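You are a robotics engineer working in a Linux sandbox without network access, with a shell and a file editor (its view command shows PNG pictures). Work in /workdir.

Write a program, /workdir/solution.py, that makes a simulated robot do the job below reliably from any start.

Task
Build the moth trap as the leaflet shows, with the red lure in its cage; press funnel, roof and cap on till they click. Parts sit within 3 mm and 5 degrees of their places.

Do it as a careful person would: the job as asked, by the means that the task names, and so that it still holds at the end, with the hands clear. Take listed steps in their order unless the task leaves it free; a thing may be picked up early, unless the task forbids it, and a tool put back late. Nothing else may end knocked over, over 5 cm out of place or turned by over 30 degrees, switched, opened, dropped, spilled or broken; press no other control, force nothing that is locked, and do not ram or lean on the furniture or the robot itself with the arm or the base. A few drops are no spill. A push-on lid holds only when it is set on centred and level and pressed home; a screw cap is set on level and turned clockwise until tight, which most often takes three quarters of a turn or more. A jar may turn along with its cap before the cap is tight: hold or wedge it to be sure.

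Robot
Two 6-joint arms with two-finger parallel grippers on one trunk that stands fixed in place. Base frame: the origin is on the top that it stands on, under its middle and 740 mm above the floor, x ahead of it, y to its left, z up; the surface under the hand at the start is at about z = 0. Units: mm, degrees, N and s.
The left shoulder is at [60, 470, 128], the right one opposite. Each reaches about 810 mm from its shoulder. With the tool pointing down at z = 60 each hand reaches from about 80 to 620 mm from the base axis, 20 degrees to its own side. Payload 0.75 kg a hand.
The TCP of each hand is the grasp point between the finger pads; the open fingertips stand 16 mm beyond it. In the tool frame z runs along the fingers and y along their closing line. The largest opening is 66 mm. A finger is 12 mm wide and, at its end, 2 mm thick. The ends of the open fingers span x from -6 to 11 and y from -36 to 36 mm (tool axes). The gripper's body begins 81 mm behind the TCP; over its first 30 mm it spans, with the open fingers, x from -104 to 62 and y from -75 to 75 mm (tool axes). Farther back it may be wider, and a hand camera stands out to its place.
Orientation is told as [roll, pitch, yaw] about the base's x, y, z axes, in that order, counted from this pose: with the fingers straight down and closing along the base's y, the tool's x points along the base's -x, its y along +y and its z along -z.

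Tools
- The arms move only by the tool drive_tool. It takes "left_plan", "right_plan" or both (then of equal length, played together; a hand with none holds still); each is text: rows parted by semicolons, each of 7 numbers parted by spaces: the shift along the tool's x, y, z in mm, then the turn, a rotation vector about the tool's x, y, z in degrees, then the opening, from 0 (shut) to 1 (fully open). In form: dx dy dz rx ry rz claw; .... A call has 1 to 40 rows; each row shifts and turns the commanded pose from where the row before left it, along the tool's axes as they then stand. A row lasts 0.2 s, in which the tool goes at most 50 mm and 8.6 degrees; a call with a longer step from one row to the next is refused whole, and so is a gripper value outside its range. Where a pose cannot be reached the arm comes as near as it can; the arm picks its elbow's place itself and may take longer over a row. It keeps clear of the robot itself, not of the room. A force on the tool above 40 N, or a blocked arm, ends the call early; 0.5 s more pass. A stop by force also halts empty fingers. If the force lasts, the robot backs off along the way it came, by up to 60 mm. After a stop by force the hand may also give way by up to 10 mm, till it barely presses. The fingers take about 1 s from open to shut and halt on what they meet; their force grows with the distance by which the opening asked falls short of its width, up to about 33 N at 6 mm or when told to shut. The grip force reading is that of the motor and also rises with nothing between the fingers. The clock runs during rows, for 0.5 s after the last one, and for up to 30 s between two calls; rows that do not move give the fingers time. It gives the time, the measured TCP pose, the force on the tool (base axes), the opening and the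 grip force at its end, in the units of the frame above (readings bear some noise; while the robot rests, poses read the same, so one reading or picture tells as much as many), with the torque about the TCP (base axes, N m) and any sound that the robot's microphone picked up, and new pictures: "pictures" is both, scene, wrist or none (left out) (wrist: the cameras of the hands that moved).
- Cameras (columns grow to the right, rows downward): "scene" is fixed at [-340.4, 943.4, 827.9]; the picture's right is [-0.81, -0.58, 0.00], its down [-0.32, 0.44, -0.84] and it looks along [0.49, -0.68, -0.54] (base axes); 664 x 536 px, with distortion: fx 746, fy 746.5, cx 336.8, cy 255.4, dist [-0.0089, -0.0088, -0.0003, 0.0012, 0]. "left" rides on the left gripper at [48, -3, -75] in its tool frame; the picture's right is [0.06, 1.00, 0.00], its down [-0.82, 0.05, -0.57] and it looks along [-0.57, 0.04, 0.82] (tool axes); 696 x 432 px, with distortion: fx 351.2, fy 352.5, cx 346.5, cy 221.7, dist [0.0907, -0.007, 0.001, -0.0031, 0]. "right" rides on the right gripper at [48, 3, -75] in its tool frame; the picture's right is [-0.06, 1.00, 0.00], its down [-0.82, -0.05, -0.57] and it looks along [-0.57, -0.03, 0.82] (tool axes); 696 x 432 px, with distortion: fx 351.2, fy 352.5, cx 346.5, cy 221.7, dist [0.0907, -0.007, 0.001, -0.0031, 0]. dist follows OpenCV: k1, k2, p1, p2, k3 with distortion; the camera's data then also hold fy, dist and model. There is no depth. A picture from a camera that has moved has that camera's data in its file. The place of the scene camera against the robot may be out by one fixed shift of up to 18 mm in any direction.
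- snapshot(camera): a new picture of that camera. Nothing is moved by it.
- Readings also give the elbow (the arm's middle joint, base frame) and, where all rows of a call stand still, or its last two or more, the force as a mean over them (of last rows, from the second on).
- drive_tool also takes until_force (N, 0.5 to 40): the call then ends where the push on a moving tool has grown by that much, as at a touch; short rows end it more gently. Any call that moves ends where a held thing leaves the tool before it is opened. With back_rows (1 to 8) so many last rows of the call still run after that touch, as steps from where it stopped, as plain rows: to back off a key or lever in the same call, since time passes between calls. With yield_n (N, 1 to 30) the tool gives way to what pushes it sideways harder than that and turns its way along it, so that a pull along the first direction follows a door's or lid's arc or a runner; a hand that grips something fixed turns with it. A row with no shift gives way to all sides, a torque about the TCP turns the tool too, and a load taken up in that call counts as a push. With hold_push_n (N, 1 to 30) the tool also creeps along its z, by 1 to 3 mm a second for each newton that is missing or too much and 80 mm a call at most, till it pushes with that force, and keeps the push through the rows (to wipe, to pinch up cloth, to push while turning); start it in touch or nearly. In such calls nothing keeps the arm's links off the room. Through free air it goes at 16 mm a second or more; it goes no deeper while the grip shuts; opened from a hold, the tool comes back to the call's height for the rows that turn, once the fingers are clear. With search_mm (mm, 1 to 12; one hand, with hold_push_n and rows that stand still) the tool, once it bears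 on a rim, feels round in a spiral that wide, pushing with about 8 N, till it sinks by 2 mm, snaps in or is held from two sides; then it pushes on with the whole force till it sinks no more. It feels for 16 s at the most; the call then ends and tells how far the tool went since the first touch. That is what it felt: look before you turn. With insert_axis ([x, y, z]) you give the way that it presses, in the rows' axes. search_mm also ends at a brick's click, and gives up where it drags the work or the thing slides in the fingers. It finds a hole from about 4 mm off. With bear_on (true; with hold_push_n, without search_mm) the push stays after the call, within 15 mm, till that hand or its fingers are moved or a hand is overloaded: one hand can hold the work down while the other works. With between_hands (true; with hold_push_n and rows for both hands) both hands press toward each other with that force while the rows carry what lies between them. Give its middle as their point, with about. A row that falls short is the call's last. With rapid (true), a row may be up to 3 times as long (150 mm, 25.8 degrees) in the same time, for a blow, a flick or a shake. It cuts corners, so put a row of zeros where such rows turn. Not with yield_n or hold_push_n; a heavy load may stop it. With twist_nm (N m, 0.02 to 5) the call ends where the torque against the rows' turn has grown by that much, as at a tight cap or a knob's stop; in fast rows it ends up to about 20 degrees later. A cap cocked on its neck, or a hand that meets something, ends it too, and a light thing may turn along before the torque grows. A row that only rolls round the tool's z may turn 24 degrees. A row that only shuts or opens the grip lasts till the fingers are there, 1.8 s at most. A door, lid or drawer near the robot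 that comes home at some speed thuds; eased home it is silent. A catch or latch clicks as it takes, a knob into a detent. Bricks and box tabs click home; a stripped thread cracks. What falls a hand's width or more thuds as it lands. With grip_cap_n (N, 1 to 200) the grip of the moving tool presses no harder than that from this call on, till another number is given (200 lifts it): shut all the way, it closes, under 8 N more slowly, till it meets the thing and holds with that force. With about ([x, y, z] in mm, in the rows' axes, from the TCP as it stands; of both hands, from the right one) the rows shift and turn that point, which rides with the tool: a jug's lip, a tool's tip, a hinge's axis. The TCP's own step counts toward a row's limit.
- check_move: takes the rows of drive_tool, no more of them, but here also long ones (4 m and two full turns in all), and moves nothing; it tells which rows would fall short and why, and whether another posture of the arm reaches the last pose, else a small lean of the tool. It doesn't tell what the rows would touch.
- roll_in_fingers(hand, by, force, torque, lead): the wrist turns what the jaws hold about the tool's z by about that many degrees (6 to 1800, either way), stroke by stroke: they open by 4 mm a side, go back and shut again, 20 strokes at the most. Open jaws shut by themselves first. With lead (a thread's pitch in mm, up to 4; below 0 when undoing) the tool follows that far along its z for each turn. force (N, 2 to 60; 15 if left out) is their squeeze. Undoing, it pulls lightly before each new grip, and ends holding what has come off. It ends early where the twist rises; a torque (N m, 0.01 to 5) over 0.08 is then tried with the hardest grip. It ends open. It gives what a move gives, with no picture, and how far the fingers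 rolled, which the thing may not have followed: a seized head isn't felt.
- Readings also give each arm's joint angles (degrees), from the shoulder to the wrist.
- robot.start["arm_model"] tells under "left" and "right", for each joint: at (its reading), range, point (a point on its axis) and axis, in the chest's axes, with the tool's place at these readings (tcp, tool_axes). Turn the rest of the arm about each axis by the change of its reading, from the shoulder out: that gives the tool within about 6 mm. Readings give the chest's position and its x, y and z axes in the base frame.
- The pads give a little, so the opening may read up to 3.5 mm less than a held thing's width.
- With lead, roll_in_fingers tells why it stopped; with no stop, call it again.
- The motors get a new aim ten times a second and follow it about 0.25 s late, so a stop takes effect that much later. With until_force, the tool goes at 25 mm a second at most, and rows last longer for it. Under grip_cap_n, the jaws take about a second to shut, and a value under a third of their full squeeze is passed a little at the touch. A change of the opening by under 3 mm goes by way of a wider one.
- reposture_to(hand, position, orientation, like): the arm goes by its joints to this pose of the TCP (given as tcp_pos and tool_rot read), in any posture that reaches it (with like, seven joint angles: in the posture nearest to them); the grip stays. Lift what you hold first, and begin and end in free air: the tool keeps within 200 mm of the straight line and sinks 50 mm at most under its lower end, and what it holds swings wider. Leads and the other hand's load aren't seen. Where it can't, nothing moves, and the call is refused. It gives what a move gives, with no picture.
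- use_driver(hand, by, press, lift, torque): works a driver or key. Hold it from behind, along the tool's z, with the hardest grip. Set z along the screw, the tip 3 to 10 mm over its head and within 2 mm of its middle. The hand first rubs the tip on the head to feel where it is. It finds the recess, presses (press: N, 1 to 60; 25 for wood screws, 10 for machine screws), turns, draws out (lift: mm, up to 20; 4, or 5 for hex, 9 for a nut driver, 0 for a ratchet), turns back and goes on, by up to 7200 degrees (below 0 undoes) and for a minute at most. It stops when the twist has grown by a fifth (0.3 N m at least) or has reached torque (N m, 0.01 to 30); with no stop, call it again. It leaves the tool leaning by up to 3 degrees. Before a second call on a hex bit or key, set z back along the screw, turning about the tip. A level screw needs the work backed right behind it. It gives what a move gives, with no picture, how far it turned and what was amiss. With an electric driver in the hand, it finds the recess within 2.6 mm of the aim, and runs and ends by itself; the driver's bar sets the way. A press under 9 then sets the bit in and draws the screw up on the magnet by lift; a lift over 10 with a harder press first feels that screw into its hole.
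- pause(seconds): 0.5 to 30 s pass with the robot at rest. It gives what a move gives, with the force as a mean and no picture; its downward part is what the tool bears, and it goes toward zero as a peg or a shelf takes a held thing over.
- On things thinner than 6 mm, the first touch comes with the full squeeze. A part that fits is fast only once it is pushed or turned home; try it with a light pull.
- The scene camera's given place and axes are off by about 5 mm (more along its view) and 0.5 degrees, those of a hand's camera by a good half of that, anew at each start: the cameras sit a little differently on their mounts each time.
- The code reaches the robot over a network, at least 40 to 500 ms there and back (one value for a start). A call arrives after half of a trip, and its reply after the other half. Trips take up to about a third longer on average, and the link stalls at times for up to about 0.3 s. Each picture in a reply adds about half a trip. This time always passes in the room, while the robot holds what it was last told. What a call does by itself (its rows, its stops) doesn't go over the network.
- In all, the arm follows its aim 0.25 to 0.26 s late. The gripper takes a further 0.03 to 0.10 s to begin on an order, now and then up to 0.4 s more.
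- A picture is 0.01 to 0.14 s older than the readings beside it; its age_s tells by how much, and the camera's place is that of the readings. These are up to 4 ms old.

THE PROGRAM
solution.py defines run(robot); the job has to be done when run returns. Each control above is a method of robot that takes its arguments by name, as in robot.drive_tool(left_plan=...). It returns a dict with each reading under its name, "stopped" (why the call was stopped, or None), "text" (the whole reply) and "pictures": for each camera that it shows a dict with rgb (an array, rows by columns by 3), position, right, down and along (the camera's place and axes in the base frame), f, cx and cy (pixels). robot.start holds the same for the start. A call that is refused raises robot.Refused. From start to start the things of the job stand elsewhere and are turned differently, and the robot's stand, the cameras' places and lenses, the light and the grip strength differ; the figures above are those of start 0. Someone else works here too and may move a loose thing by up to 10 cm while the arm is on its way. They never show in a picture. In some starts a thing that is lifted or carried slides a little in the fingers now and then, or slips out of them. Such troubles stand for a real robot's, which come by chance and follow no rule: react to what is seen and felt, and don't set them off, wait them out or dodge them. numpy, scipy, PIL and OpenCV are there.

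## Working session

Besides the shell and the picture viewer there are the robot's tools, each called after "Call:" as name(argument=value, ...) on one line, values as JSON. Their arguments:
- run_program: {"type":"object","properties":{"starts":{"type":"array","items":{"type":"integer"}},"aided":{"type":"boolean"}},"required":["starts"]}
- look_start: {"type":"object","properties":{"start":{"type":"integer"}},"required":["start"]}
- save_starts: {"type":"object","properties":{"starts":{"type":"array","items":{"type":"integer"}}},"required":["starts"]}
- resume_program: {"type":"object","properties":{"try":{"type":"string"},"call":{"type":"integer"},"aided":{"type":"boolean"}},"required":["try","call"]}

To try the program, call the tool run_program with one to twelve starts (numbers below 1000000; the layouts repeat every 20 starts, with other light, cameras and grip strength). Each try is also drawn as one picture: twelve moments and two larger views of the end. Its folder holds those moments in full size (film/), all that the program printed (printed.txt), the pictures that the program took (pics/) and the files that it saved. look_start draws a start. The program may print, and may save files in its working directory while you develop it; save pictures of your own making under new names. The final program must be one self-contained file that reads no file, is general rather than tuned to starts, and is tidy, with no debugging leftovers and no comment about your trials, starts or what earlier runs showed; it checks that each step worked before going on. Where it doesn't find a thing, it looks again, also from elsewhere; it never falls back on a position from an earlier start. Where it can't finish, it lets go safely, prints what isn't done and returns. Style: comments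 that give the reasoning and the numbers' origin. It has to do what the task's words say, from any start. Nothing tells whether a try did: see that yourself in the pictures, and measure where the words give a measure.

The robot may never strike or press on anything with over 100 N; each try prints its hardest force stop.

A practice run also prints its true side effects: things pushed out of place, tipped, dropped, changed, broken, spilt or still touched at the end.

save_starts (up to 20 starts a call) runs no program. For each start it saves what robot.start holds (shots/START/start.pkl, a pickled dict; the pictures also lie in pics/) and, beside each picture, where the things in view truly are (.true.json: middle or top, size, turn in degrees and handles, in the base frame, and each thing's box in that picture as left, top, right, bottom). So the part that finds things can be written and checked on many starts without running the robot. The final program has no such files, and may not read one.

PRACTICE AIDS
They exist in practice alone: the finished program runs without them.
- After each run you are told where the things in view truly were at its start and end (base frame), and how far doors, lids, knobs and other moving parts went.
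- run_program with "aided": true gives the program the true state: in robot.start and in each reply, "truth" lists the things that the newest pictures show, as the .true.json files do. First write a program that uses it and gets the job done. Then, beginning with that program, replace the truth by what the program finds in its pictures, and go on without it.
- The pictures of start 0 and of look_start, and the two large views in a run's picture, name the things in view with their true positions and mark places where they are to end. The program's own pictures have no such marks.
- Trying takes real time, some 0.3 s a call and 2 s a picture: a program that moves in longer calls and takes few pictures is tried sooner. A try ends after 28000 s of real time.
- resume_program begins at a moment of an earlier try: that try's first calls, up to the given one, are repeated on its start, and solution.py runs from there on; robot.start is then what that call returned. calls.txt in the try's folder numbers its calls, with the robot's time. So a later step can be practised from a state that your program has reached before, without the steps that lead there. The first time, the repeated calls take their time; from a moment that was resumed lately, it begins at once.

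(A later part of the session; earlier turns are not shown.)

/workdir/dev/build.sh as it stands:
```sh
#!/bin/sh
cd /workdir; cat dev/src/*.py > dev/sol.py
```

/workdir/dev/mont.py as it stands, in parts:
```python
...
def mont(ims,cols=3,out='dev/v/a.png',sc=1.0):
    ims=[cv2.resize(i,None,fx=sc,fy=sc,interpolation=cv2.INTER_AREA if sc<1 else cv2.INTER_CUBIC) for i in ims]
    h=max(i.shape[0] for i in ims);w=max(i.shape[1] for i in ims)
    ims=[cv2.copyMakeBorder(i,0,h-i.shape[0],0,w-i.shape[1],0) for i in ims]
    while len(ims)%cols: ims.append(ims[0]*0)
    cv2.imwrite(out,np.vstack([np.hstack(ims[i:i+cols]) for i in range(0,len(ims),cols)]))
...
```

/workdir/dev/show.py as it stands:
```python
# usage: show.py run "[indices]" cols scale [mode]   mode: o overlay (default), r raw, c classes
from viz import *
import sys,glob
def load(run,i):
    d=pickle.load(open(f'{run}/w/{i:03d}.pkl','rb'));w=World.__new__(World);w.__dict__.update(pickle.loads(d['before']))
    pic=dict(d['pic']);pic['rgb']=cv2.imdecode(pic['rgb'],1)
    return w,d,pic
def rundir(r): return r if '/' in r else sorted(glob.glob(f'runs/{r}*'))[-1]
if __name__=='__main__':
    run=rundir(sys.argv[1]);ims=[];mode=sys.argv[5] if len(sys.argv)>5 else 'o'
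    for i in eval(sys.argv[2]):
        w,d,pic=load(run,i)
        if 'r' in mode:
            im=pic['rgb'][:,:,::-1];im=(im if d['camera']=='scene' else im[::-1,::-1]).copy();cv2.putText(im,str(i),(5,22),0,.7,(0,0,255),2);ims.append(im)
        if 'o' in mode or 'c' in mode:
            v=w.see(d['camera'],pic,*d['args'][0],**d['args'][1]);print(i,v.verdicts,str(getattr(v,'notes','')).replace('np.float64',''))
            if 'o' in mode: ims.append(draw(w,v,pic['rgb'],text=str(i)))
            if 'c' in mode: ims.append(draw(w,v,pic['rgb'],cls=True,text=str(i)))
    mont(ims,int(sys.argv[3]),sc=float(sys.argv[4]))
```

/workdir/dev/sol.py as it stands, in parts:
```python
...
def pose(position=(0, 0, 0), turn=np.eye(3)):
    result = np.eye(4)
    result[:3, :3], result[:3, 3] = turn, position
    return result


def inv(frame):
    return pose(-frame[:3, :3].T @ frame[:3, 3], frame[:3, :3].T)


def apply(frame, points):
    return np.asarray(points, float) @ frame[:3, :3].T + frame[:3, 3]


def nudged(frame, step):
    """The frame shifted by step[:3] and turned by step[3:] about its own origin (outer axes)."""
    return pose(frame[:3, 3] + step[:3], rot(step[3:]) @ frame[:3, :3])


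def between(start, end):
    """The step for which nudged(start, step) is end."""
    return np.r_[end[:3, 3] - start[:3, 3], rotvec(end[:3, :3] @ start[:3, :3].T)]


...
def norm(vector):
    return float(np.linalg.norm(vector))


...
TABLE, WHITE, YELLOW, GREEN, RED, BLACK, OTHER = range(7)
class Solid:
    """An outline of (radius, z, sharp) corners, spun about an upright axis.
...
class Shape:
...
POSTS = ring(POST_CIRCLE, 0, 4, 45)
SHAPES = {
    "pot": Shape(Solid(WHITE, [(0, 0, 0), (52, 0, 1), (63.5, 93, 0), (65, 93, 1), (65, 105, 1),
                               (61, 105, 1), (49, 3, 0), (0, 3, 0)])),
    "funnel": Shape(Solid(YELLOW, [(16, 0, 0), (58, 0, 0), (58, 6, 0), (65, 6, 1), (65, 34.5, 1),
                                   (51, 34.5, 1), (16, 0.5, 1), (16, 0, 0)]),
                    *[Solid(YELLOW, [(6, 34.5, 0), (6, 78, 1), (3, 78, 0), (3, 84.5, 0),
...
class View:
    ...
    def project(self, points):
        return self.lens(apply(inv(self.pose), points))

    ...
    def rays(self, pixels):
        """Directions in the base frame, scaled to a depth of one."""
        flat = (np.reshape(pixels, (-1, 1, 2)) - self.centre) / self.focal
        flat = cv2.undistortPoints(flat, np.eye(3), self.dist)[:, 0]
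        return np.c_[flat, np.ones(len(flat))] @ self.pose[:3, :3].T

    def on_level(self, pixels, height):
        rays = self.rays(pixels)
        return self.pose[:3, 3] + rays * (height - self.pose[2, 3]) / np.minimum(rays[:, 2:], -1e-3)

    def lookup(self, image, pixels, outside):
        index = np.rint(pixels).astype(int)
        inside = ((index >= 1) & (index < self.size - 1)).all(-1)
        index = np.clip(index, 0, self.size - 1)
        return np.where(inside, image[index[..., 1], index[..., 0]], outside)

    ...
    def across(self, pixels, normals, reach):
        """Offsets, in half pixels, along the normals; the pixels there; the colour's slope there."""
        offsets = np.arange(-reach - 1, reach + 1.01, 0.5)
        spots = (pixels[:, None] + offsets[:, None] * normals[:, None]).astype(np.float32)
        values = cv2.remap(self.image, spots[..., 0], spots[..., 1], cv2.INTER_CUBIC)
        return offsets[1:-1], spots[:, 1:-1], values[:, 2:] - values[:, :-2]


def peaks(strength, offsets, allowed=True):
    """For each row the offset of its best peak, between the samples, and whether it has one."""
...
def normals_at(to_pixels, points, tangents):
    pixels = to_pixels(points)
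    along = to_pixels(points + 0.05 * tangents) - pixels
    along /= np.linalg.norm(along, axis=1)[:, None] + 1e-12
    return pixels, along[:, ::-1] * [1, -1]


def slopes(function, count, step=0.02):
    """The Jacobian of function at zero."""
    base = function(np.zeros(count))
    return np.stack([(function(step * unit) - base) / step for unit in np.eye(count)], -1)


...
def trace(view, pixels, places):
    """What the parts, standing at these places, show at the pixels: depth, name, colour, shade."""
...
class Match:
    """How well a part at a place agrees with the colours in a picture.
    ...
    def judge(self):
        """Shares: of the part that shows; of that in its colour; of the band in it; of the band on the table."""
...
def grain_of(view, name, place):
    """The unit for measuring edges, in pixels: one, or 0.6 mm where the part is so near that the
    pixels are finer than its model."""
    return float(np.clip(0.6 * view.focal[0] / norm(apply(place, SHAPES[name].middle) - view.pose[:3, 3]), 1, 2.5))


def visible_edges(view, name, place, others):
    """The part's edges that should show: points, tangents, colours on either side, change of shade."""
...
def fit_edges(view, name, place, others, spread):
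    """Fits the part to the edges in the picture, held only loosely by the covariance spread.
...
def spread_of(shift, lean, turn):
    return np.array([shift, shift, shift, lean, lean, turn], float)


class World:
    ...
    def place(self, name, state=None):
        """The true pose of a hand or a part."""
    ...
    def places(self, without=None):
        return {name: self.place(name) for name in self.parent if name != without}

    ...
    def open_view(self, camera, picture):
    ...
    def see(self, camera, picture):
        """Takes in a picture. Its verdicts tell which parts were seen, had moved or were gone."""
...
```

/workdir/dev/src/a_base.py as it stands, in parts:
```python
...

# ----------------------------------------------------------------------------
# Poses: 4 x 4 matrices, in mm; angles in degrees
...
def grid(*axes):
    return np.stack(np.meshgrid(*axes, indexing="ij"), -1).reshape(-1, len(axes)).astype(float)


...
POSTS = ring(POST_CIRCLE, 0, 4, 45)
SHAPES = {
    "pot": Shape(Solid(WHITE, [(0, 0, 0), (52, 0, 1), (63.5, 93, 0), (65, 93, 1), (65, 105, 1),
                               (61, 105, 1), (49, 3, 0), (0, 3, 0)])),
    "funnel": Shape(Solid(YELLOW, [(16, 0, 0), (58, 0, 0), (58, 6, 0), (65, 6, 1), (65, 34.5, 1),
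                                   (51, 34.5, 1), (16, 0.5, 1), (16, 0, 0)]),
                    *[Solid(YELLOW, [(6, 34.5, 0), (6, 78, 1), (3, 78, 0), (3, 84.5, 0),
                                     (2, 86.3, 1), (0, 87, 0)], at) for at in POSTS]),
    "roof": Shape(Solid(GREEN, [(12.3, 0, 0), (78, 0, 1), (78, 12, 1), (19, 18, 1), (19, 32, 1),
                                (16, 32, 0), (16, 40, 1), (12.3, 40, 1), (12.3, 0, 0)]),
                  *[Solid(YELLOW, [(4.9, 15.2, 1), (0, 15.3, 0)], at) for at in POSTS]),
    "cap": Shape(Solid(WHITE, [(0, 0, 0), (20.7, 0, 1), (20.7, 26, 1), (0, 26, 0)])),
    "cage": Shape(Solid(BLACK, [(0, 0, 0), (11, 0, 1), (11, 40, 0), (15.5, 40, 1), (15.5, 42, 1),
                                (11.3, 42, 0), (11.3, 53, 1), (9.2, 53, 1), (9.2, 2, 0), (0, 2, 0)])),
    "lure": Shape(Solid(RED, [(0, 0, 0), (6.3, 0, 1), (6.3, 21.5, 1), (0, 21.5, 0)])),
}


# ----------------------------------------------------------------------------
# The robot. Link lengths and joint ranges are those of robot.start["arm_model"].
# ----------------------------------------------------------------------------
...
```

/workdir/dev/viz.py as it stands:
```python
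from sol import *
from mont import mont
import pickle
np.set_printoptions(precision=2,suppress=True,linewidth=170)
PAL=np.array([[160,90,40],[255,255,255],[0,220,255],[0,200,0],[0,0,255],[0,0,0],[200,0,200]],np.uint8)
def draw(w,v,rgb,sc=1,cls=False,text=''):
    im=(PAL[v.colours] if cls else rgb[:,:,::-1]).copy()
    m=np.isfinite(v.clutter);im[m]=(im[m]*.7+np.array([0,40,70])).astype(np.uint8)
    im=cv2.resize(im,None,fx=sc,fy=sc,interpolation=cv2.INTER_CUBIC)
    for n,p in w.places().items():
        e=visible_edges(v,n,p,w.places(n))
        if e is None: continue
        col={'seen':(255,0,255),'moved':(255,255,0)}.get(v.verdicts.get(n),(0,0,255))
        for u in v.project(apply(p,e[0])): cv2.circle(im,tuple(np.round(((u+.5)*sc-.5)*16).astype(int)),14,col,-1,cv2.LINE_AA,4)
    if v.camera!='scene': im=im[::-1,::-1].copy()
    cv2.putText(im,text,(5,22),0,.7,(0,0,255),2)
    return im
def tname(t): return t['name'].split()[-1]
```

```bash
cd /workdir && cat > dev/zoom.py <<'EOF'
# zoom.py run "[(idx,part),..]" cols size mode(o/r/c)
from show import *
run=rundir(sys.argv[1]);ims=[];S=int(sys.argv[4]);mode=sys.argv[5]
for i,n in eval(sys.argv[2]):
    w,d,pic=load(run,i);v=w.see(d['camera'],pic,*d['args'][0],**d['args'][1])
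    p=w.place(n);P=v.project(apply(p,SHAPES[n].hull));P=P[P[:,0]>-9000]
    c=(P.min(0)+P.max(0))/2;h=max(np.ptp(P,axis=0).max()*.62,30);sc=S/(2*h)
    print(i,n,v.verdicts.get(n),np.array(Match(v,n,p,w.places(n)).judge()),str([x for x in getattr(v,'notes',[]) if x[0]==n]).replace('np.float64',''))
    M=np.array([[sc,0,S/2-sc*c[0]],[0,sc,S*.4-sc*c[1]]]);sz=(S,int(S*.8))
    for m in mode:
        im=cv2.warpAffine(PAL[v.colours] if m=='c' else (255*(pic['rgb'][:,:,::-1]/255.)**.75).astype(np.uint8),M,sz,flags=cv2.INTER_NEAREST if m=='c' else cv2.INTER_CUBIC)
        if m!='r':
            k=cv2.warpAffine(np.isfinite(v.clutter).astype(np.uint8),M,sz)>0;im[k]=(im[k]*.8+[0,25,45]).astype(np.uint8)
            for nn,pp in w.places().items():
                e=visible_edges(v,nn,pp,w.places(nn))
                if e is not None:
                    for u in v.project(apply(pp,e[0])): cv2.circle(im,tuple(np.round((M@[*u,1])*16).astype(int)),16,(255,0,255) if v.verdicts.get(nn)=='seen' else (0,0,255),-1,cv2.LINE_AA,4)
        if v.camera!='scene': im=im[::-1,::-1].copy()
        cv2.putText(im,str(i),(5,22),0,.7,(0,0,255),2);ims.append(im)
mont(ims,int(sys.argv[3]))
EOF
python3 dev/zoom.py 010 "[(29,'funnel'),(31,'funnel'),(43,'roof'),(44,'roof'),(57,'cage'),(59,'cage'),(93,'cap'),(97,'cap')]" 4 480 oc
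```

```text
29 funnel moved [0.92 0.99 0.01 0.21] [('funnel', (0.92), (0.97), (0.03), (0.8), (46.1))]
31 funnel seen [0.97 1.   0.01 0.31] [('funnel', (0.97), (0.99), (0.03), (0.78), (2.4))]
43 roof None [0.96 0.83 0.04 0.23] []
44 roof None [0.93 0.86 0.02 0.42] [('roof', (0.91), (0.94), (0.04), (0.54), (103.6))]
57 cage moved [0.75 0.93 0.01 0.18] [('cage', (0.79), (0.95), (0.01), (0.69), (35.9))]
59 cage None [0.14 1.   0.23 0.09] [('cage', (0.26), (0.91), (0.05), (0.79), (59.2))]
93 cap None [1.   0.53 0.   0.97] []
97 cap None [0.49 1.   0.95 0.  ] []
```

View /workdir/dev/v/a.png

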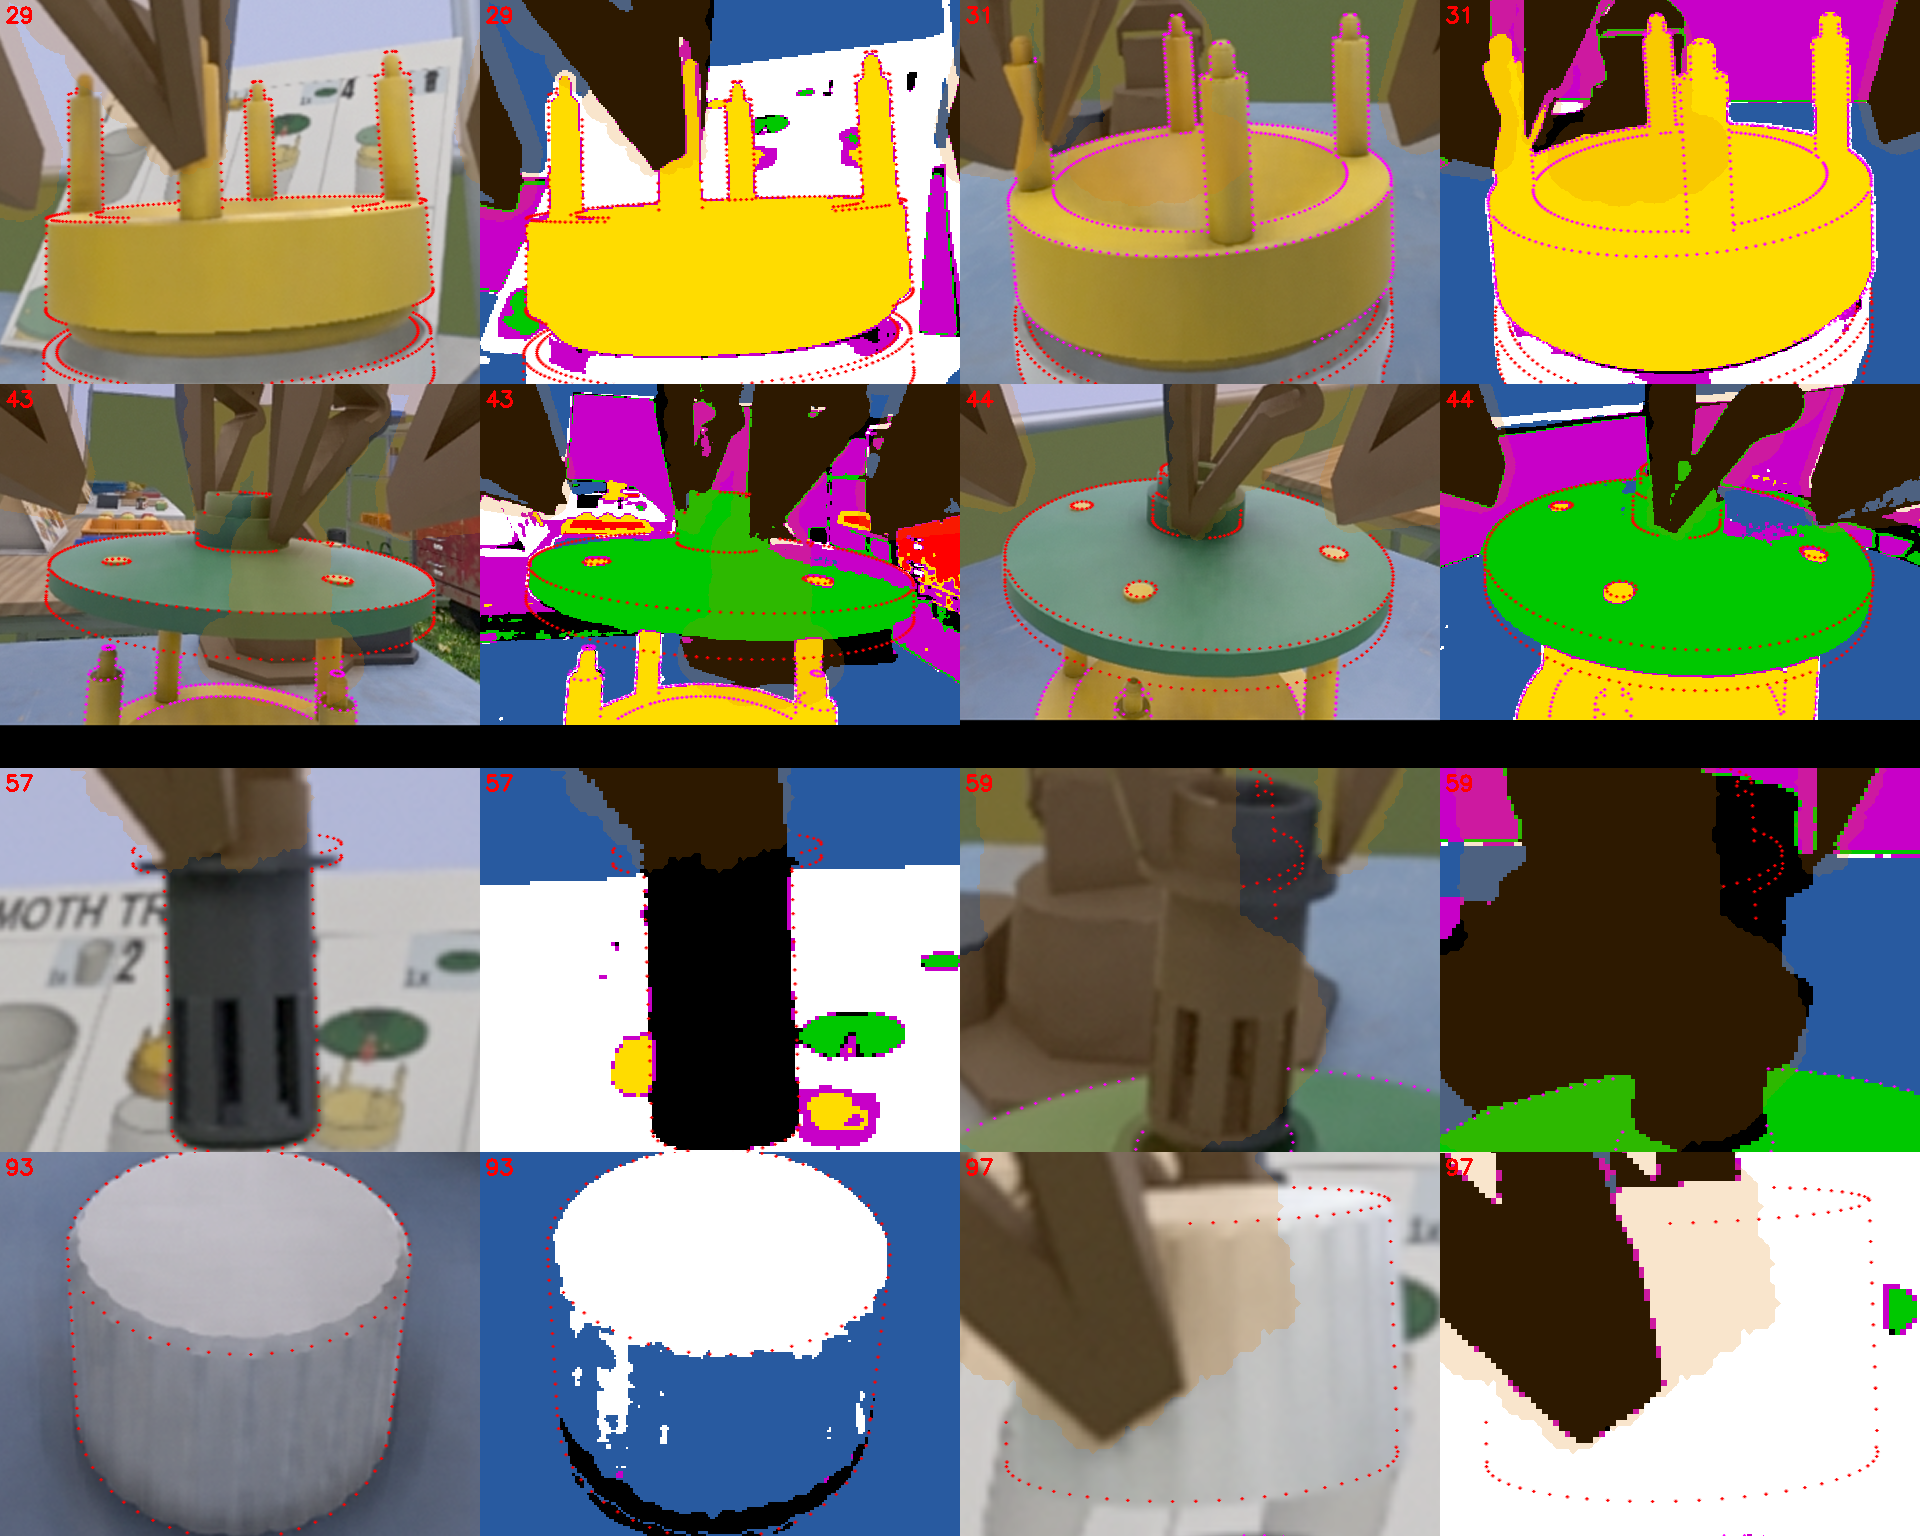

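```bash
cd /workdir && cat > dev/dims.py <<'EOF'
from show import *
import sol
def mk(name,d):
    if name=='funnel': return Shape(Solid(YELLOW,[(d['rh'],d['z0'],0),(d['rs'],d['z0'],1),(d['rs'],8,0),(65,8,1),(65,d['zt'],1),(d['ri'],d['zt'],1),(d['rh'],d['zh'],1),(d['rh'],d['z0'],0)]),*[Solid(YELLOW,[(d['rp'],d['zt'],0),(d['rp'],d['zp'],1),(d['rn'],d['zp'],0),(d['rn'],d['zn']-2.5,0),(2,d['zn']-.7,1),(0,d['zn'],0)],at) for at in POSTS])
    if name=='roof': return Shape(Solid(GREEN,[(d['rh'],d['z0'],0),(78,d['z0'],1),(78,d['z1'],1),(d['rb'],d['z2'],1),(d['rb'],d['z3'],1),(d['rt'],d['z3'],0),(d['rt'],40,1),(d['rh'],40,1),(d['rh'],d['z0'],0)]),*[Solid(YELLOW,[(d['rd'],d['zd']-.5,0),(d['rd'],d['zd'],1),(0,d['zd']+.05,0)],at) for at in POSTS])
    if name=='cage': return Shape(Solid(BLACK,[(0,d['z0'],0),(d['r'],d['z0'],1),(d['r'],d['z1'],0),(d['rf'],d['z1'],1),(d['rf'],d['z2'],1),(d['rn'],d['z2'],0),(d['rn'],d['h'],1),(d['rb'],d['h'],1),(d['rb'],2,0),(0,2,0)]))
    if name=='cap': return Shape(Solid(WHITE,[(0,0,0),(d['r'],0,1),(d['r'],d['h'],1),(0,d['h'],0)]))
    if name=='lure': return Shape(Solid(RED,[(0,0,0),(d['r'],0,1),(d['r'],d['h'],1),(0,d['h'],0)]))
    if name=='pot': return Shape(Solid(WHITE,[(0,0,0),(d['rf'],0,1),(d['rb'],d['zb'],0),(d['r'],d['zb'],1),(d['r'],d['h'],1),(d['ri'],d['h'],1),(49,3,0),(0,3,0)]))
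D=dict(funnel=dict(z0=0,rs=60,zt=36.5,ri=51,rh=16,zh=.6,rp=6,zp=78.5,rn=3,zn=87),roof=dict(rh=12.3,z0=5.5,z1=12,rb=19,z2=18,z3=32,rt=16,rd=4.9,zd=15.2),
 cage=dict(z0=0,r=11,z1=40,z2=42,rf=15.5,rn=11.3,h=53,rb=9.2),cap=dict(r=20.7,h=26),lure=dict(r=6.3,h=21.5),pot=dict(rf=52,rb=63.5,zb=93,r=65,h=105,ri=61))
name=sys.argv[1];d=D[name];keys=list(d);V=[]
SHAPES[name]=mk(name,d)
for run in sys.argv[2:]:
    run=rundir(run)
    for i in range(11,len(glob.glob(run+'/w/*'))):
        w,dd,pic=load(run,i)
        if name not in w.parent or dd['camera']=='scene': continue
        v=w.open_view(dd['camera'],pic);p=w.place(name)
        if norm(p[:3,3]-v.pose[:3,3])>330 or Match(v,name,p,w.places(name)).judge()[0]<.4: continue
        V.append([v,p,w.places(name),w.parent[name] is None,p,i])
def assoc(shape,pts):
    out=[]
    for p in pts:
        best=None
        for si,s in enumerate(shape.solids):
            q=p-s.at;r=np.hypot(*q[:2]);dr=np.diff(s.r)
            t=np.clip(((r-s.r[:-1])*dr+(q[2]-s.z[:-1])*s.dz)/(dr**2+s.dz**2),0,1);e=np.hypot(s.r[:-1]+t*dr-r,s.z[:-1]+t*s.dz-q[2]);k=e.argmin()
            if best is None or e[k]<best[0]: best=(e[k],si,k,t[k],q[0]/r,q[1]/r)
        out.append(best[1:])
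    return out
def pts_of(shape,A):
    return np.array([(lambda s,k,t,c,sn:s.at+[(s.r[k]*(1-t)+s.r[k+1]*t)*c,(s.r[k]*(1-t)+s.r[k+1]*t)*sn,s.z[k]*(1-t)+s.z[k+1]*t])(shape.solids[si],k,t,c,sn) for si,k,t,c,sn in A])
for it in range(4):
    H=np.eye(len(keys))/3**2;g=np.zeros(len(keys));sh=SHAPES[name]=mk(name,d);used=0;res=[]
    alt=[mk(name,{**d,k:d[k]+.1}) for k in keys]
    for e in V:
        v,p,o,table,p0,i=e;sp=np.array([2,2,.4,.15,.15,2]) if table else spread_of(1.5,2,2)
        f=fit_edges(v,name,p,o,np.diag(sp**2))
        if f is None or f[3]<.55: continue
        e[1]=p=f[0];used+=1;gr=grain_of(v,name,p)
        pts,tg,sides,con=visible_edges(v,name,p,o);px,nm=normals_at(lambda q:v.project(apply(p,q)),pts,tg)
        off,spots,sl=v.across(px,gr*nm,3);inw=(sides[1]==sh.colour)*1.-(sides[0]==sh.colour)
        miss,found=peaks(np.where(inw[:,None]!=0,np.linalg.norm(sl,axis=2)/3**.5,sl.mean(2)*np.sign(con)[:,None]),off)
        A=assoc(sh,pts);P0=pts_of(sh,A);fn=lambda P,T=p:(v.project(apply(T,P))*nm).sum(1)/gr
        Jd=np.stack([(fn(pts_of(a,A))-fn(P0))/.1 for a in alt],1);Jp=slopes(lambda s:fn(P0,nudged(p,s)),6)
        W=found/(1+(miss/.7)**2)/np.where(inw!=0,.45,.8)**2/10
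        K=np.diag(1/sp**2);Hp=Jp.T*W@Jp+K;gp=Jp.T*W@miss-K@between(p0,p);B=Jd.T*W@Jp
        H+=Jd.T*W@Jd-B@np.linalg.solve(Hp,B.T);g+=Jd.T*W@miss-B@np.linalg.solve(Hp,gp);res.append(f[3])
    st=np.linalg.solve(H,g);d={k:d[k]+s for k,s in zip(keys,st)}
print(name,used,len(V),round(np.mean(res),2),' '.join(f'{k}={d[k]:.2f}({s:.2f})' for k,s in zip(keys,np.sqrt(np.diag(np.linalg.inv(H))))))
EOF
export OMP_NUM_THREADS=1; (for n in funnel cage lure; do python3 dev/dims.py $n 009 010; done) > /tmp/a.txt 2>&1 & (for n in roof cap pot; do python3 dev/dims.py $n 008 010; done) > /tmp/b.txt 2>&1; wait; cat /tmp/a.txt /tmp/b.txt
```

```text
funnel 34 35 0.92 z0=0.21(0.20) rs=58.33(0.24) zt=35.44(0.06) ri=50.96(0.05) rh=15.98(0.05) zh=0.93(0.17) rp=5.94(0.02) zp=77.94(0.09) rn=3.28(0.05) zn=87.66(0.09)
cage 11 13 0.81 z0=1.17(0.69) r=11.31(0.08) z1=39.80(0.59) z2=41.65(0.56) rf=15.55(0.10) rn=11.45(0.10) h=52.76(0.49) rb=9.39(0.11)
lure 20 21 0.99 r=6.45(0.04) h=20.55(0.19)
roof 47 47 0.93 rh=12.07(0.07) z0=5.65(0.12) z1=12.58(0.08) rb=20.91(0.06) z2=19.63(0.12) z3=31.62(0.12) rt=15.73(0.09) rd=4.82(0.04) zd=16.34(0.09)
cap 35 42 0.91 r=20.87(0.03) h=25.16(0.11)
pot 12 15 0.85 rf=51.68(0.27) rb=63.61(0.21) zb=93.19(0.50) r=65.29(0.18) h=105.11(0.32) ri=60.60(0.18)
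```

```bash
cd /workdir && python3 - <<'EOF'
p='dev/src/a_base.py';s=open(p).read()
a=s.index('SHAPES = {');b=s.index('# ------',a)
s=s[:a]+'''SHAPES = {
    "pot": Shape(Solid(WHITE, [(0, 0, 0), (51.8, 0, 1), (63.5, 93, 0), (65.1, 93, 1), (65.1, 105, 1),
                               (60.7, 105, 1), (49, 3, 0), (0, 3, 0)])),
    "funnel": Shape(Solid(YELLOW, [(16, 0, 0), (58.4, 0, 1), (58.4, 8, 0), (65, 8, 1), (65, 35.5, 1),
                                   (51, 35.5, 1), (16, 0.9, 1), (16, 0, 0)]),
                    *[Solid(YELLOW, [(6, 35.5, 0), (6, 78, 1), (3.2, 78, 0), (3.2, 85, 0),
                                     (2, 86.8, 1), (0, 87.5, 0)], at) for at in POSTS]),
    "roof": Shape(Solid(GREEN, [(12.1, 5.6, 0), (78, 5.6, 1), (78, 12.6, 1), (21, 19.6, 1), (21, 31.7, 1),
                                (15.8, 31.7, 0), (15.8, 40, 1), (12.1, 40, 1), (12.1, 5.6, 0)]),
                  *[Solid(YELLOW, [(4.8, 15.5, 0), (4.8, 16.3, 1), (0, 16.4, 0)], at) for at in POSTS],
                  *[Solid(GREEN, [(0, 0, 0), (7, 0, 0), (7, 5.6, 0)], at) for at in POSTS]),
    "cap": Shape(Solid(WHITE, [(0, 0, 0), (20.9, 0, 1), (20.9, 25.5, 1), (0, 25.5, 0)])),
    "cage": Shape(Solid(BLACK, [(0, 0.5, 0), (11.3, 0.5, 1), (11.3, 40, 0), (15.5, 40, 1), (15.5, 42, 1),
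                                (11.4, 42, 0), (11.4, 53, 1), (9.4, 53, 1), (9.4, 2, 0), (0, 2, 0)])),
    "lure": Shape(Solid(RED, [(0, 0, 0), (6.45, 0, 1), (6.45, 21.2, 1), (0, 21.2, 0)])),
}


'''+s[b:]
open(p,'w').write(s)
EOF
sh dev/build.sh; cat > dev/t13.py <<'EOF'
from show import *
S={}
def acc(w,v,seen,tag):
    px=grid(np.arange(4,v.size[0]-4,4),np.arange(4,v.size[1]-4,4))
    px=px[v.lookup(v.clutter,px,0)==np.inf]
    R=[trace(v,px+o,w.places()) for o in([0,0],[3,0],[-3,0],[0,3],[0,-3])]
    ok=np.all([(r[1]==R[0][1])&(r[2]==R[0][2]) for r in R],0);names,col,shade=R[0][1:]
    im=v.image[px[:,1].astype(int),px[:,0].astype(int)];r,g,b=np.log(im+4).T
    f=np.c_[b-r,g-(r+b)/2,np.log(im.mean(1)+4)]-w.tone[v.camera]
    P=v.on_level(px,0);tab=(names=='')&(P[:,0]>0)&(P[:,0]<400)&(abs(P[:,1])<350)&(v.rays(px)[:,2]<-.4)&(np.hypot(P[:,0],P[:,1])>120)
    if len(w.parent)==6: S.setdefault('table',[]).append(f[ok&tab])
    for n in seen:
        m=ok&(names==n)&(col==SHAPES[n].colour)
        S.setdefault(n+'_top',[]).append(f[m&(shade>.5)]);S.setdefault(n+'_side',[]).append(f[m&(shade<=.5)])
run=rundir('010')
for i in range(11,104,2):
    w,d,pic=load(run,i);v=w.open_view(d['camera'],pic);acc(w,v,list(w.parent),i)
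for k,v in S.items():
    v=np.vstack(v)
    if len(v): print(f'{k:12s}',len(v),*[np.percentile(v[:,j],[1,10,50,90,99]) for j in range(3)])
EOF
python3 dev/t13.py
```

```text
table        119728 [-0.1  -0.04  0.02  0.09  0.13] [-0.02 -0.01  0.    0.01  0.02] [-0.69 -0.34 -0.03  0.12  0.21]
pot_top      2734 [-0.45 -0.38 -0.37 -0.34 -0.27] [0.01 0.02 0.03 0.04 0.06] [-0.39 -0.11  0.23  0.52  0.61]
pot_side     22364 [-0.4  -0.38 -0.26 -0.13  0.  ] [-0.    0.01  0.02  0.04  0.04] [-0.84 -0.36  0.09  0.28  0.4 ]
funnel_top   16570 [-2.21 -2.04 -1.7  -0.09  0.02] [-0.01  0.01  0.46  0.62  0.69] [-0.49 -0.16  0.04  0.2   0.36]
funnel_side  5110 [-3.1  -2.21 -1.81 -1.42 -0.02] [-0.    0.36  0.54  0.7   1.09] [-0.99 -0.45 -0.23  0.02  0.14]
cap_top      4805 [-0.36 -0.35 -0.29 -0.26 -0.2 ] [0.01 0.02 0.02 0.03 0.03] [-0.26  0.06  0.27  0.56  0.61]
cap_side     4356 [-0.4  -0.35 -0.19 -0.15 -0.12] [0.01 0.01 0.02 0.04 0.07] [-0.74 -0.45 -0.26  0.15  0.31]
lure_top     150 [-1.74 -1.58 -1.33 -1.11 -1.05] [-0.5  -0.45 -0.4  -0.34 -0.32] [-1.22 -0.97 -0.41 -0.16 -0.1 ]
lure_side    333 [-1.71 -1.55 -1.47 -1.36 -0.8 ] [-0.51 -0.48 -0.45 -0.43 -0.34] [-1.36 -1.14 -0.9  -0.76 -0.62]
roof_top     35230 [-0.27 -0.23 -0.19 -0.14 -0.11] [0.22 0.31 0.4  0.48 0.6 ] [-1.15 -0.57 -0.31 -0.16 -0.05]
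roof_side    3975 [-0.78 -0.23 -0.13 -0.04  0.08] [0.29 0.42 0.61 0.74 0.92] [-2.12 -1.62 -1.06 -0.68 -0.24]
cage_top     671 [-0.35 -0.32 -0.28 -0.21 -0.14] [-0.05 -0.01  0.01  0.04  0.29] [-2.28 -1.7  -0.95 -0.51 -0.38]
cage_side    1815 [-0.8  -0.35 -0.21 -0.02  0.06] [-0.19 -0.03  0.01  0.06  0.13] [-3.1  -2.63 -1.44 -1.05 -0.51]
```

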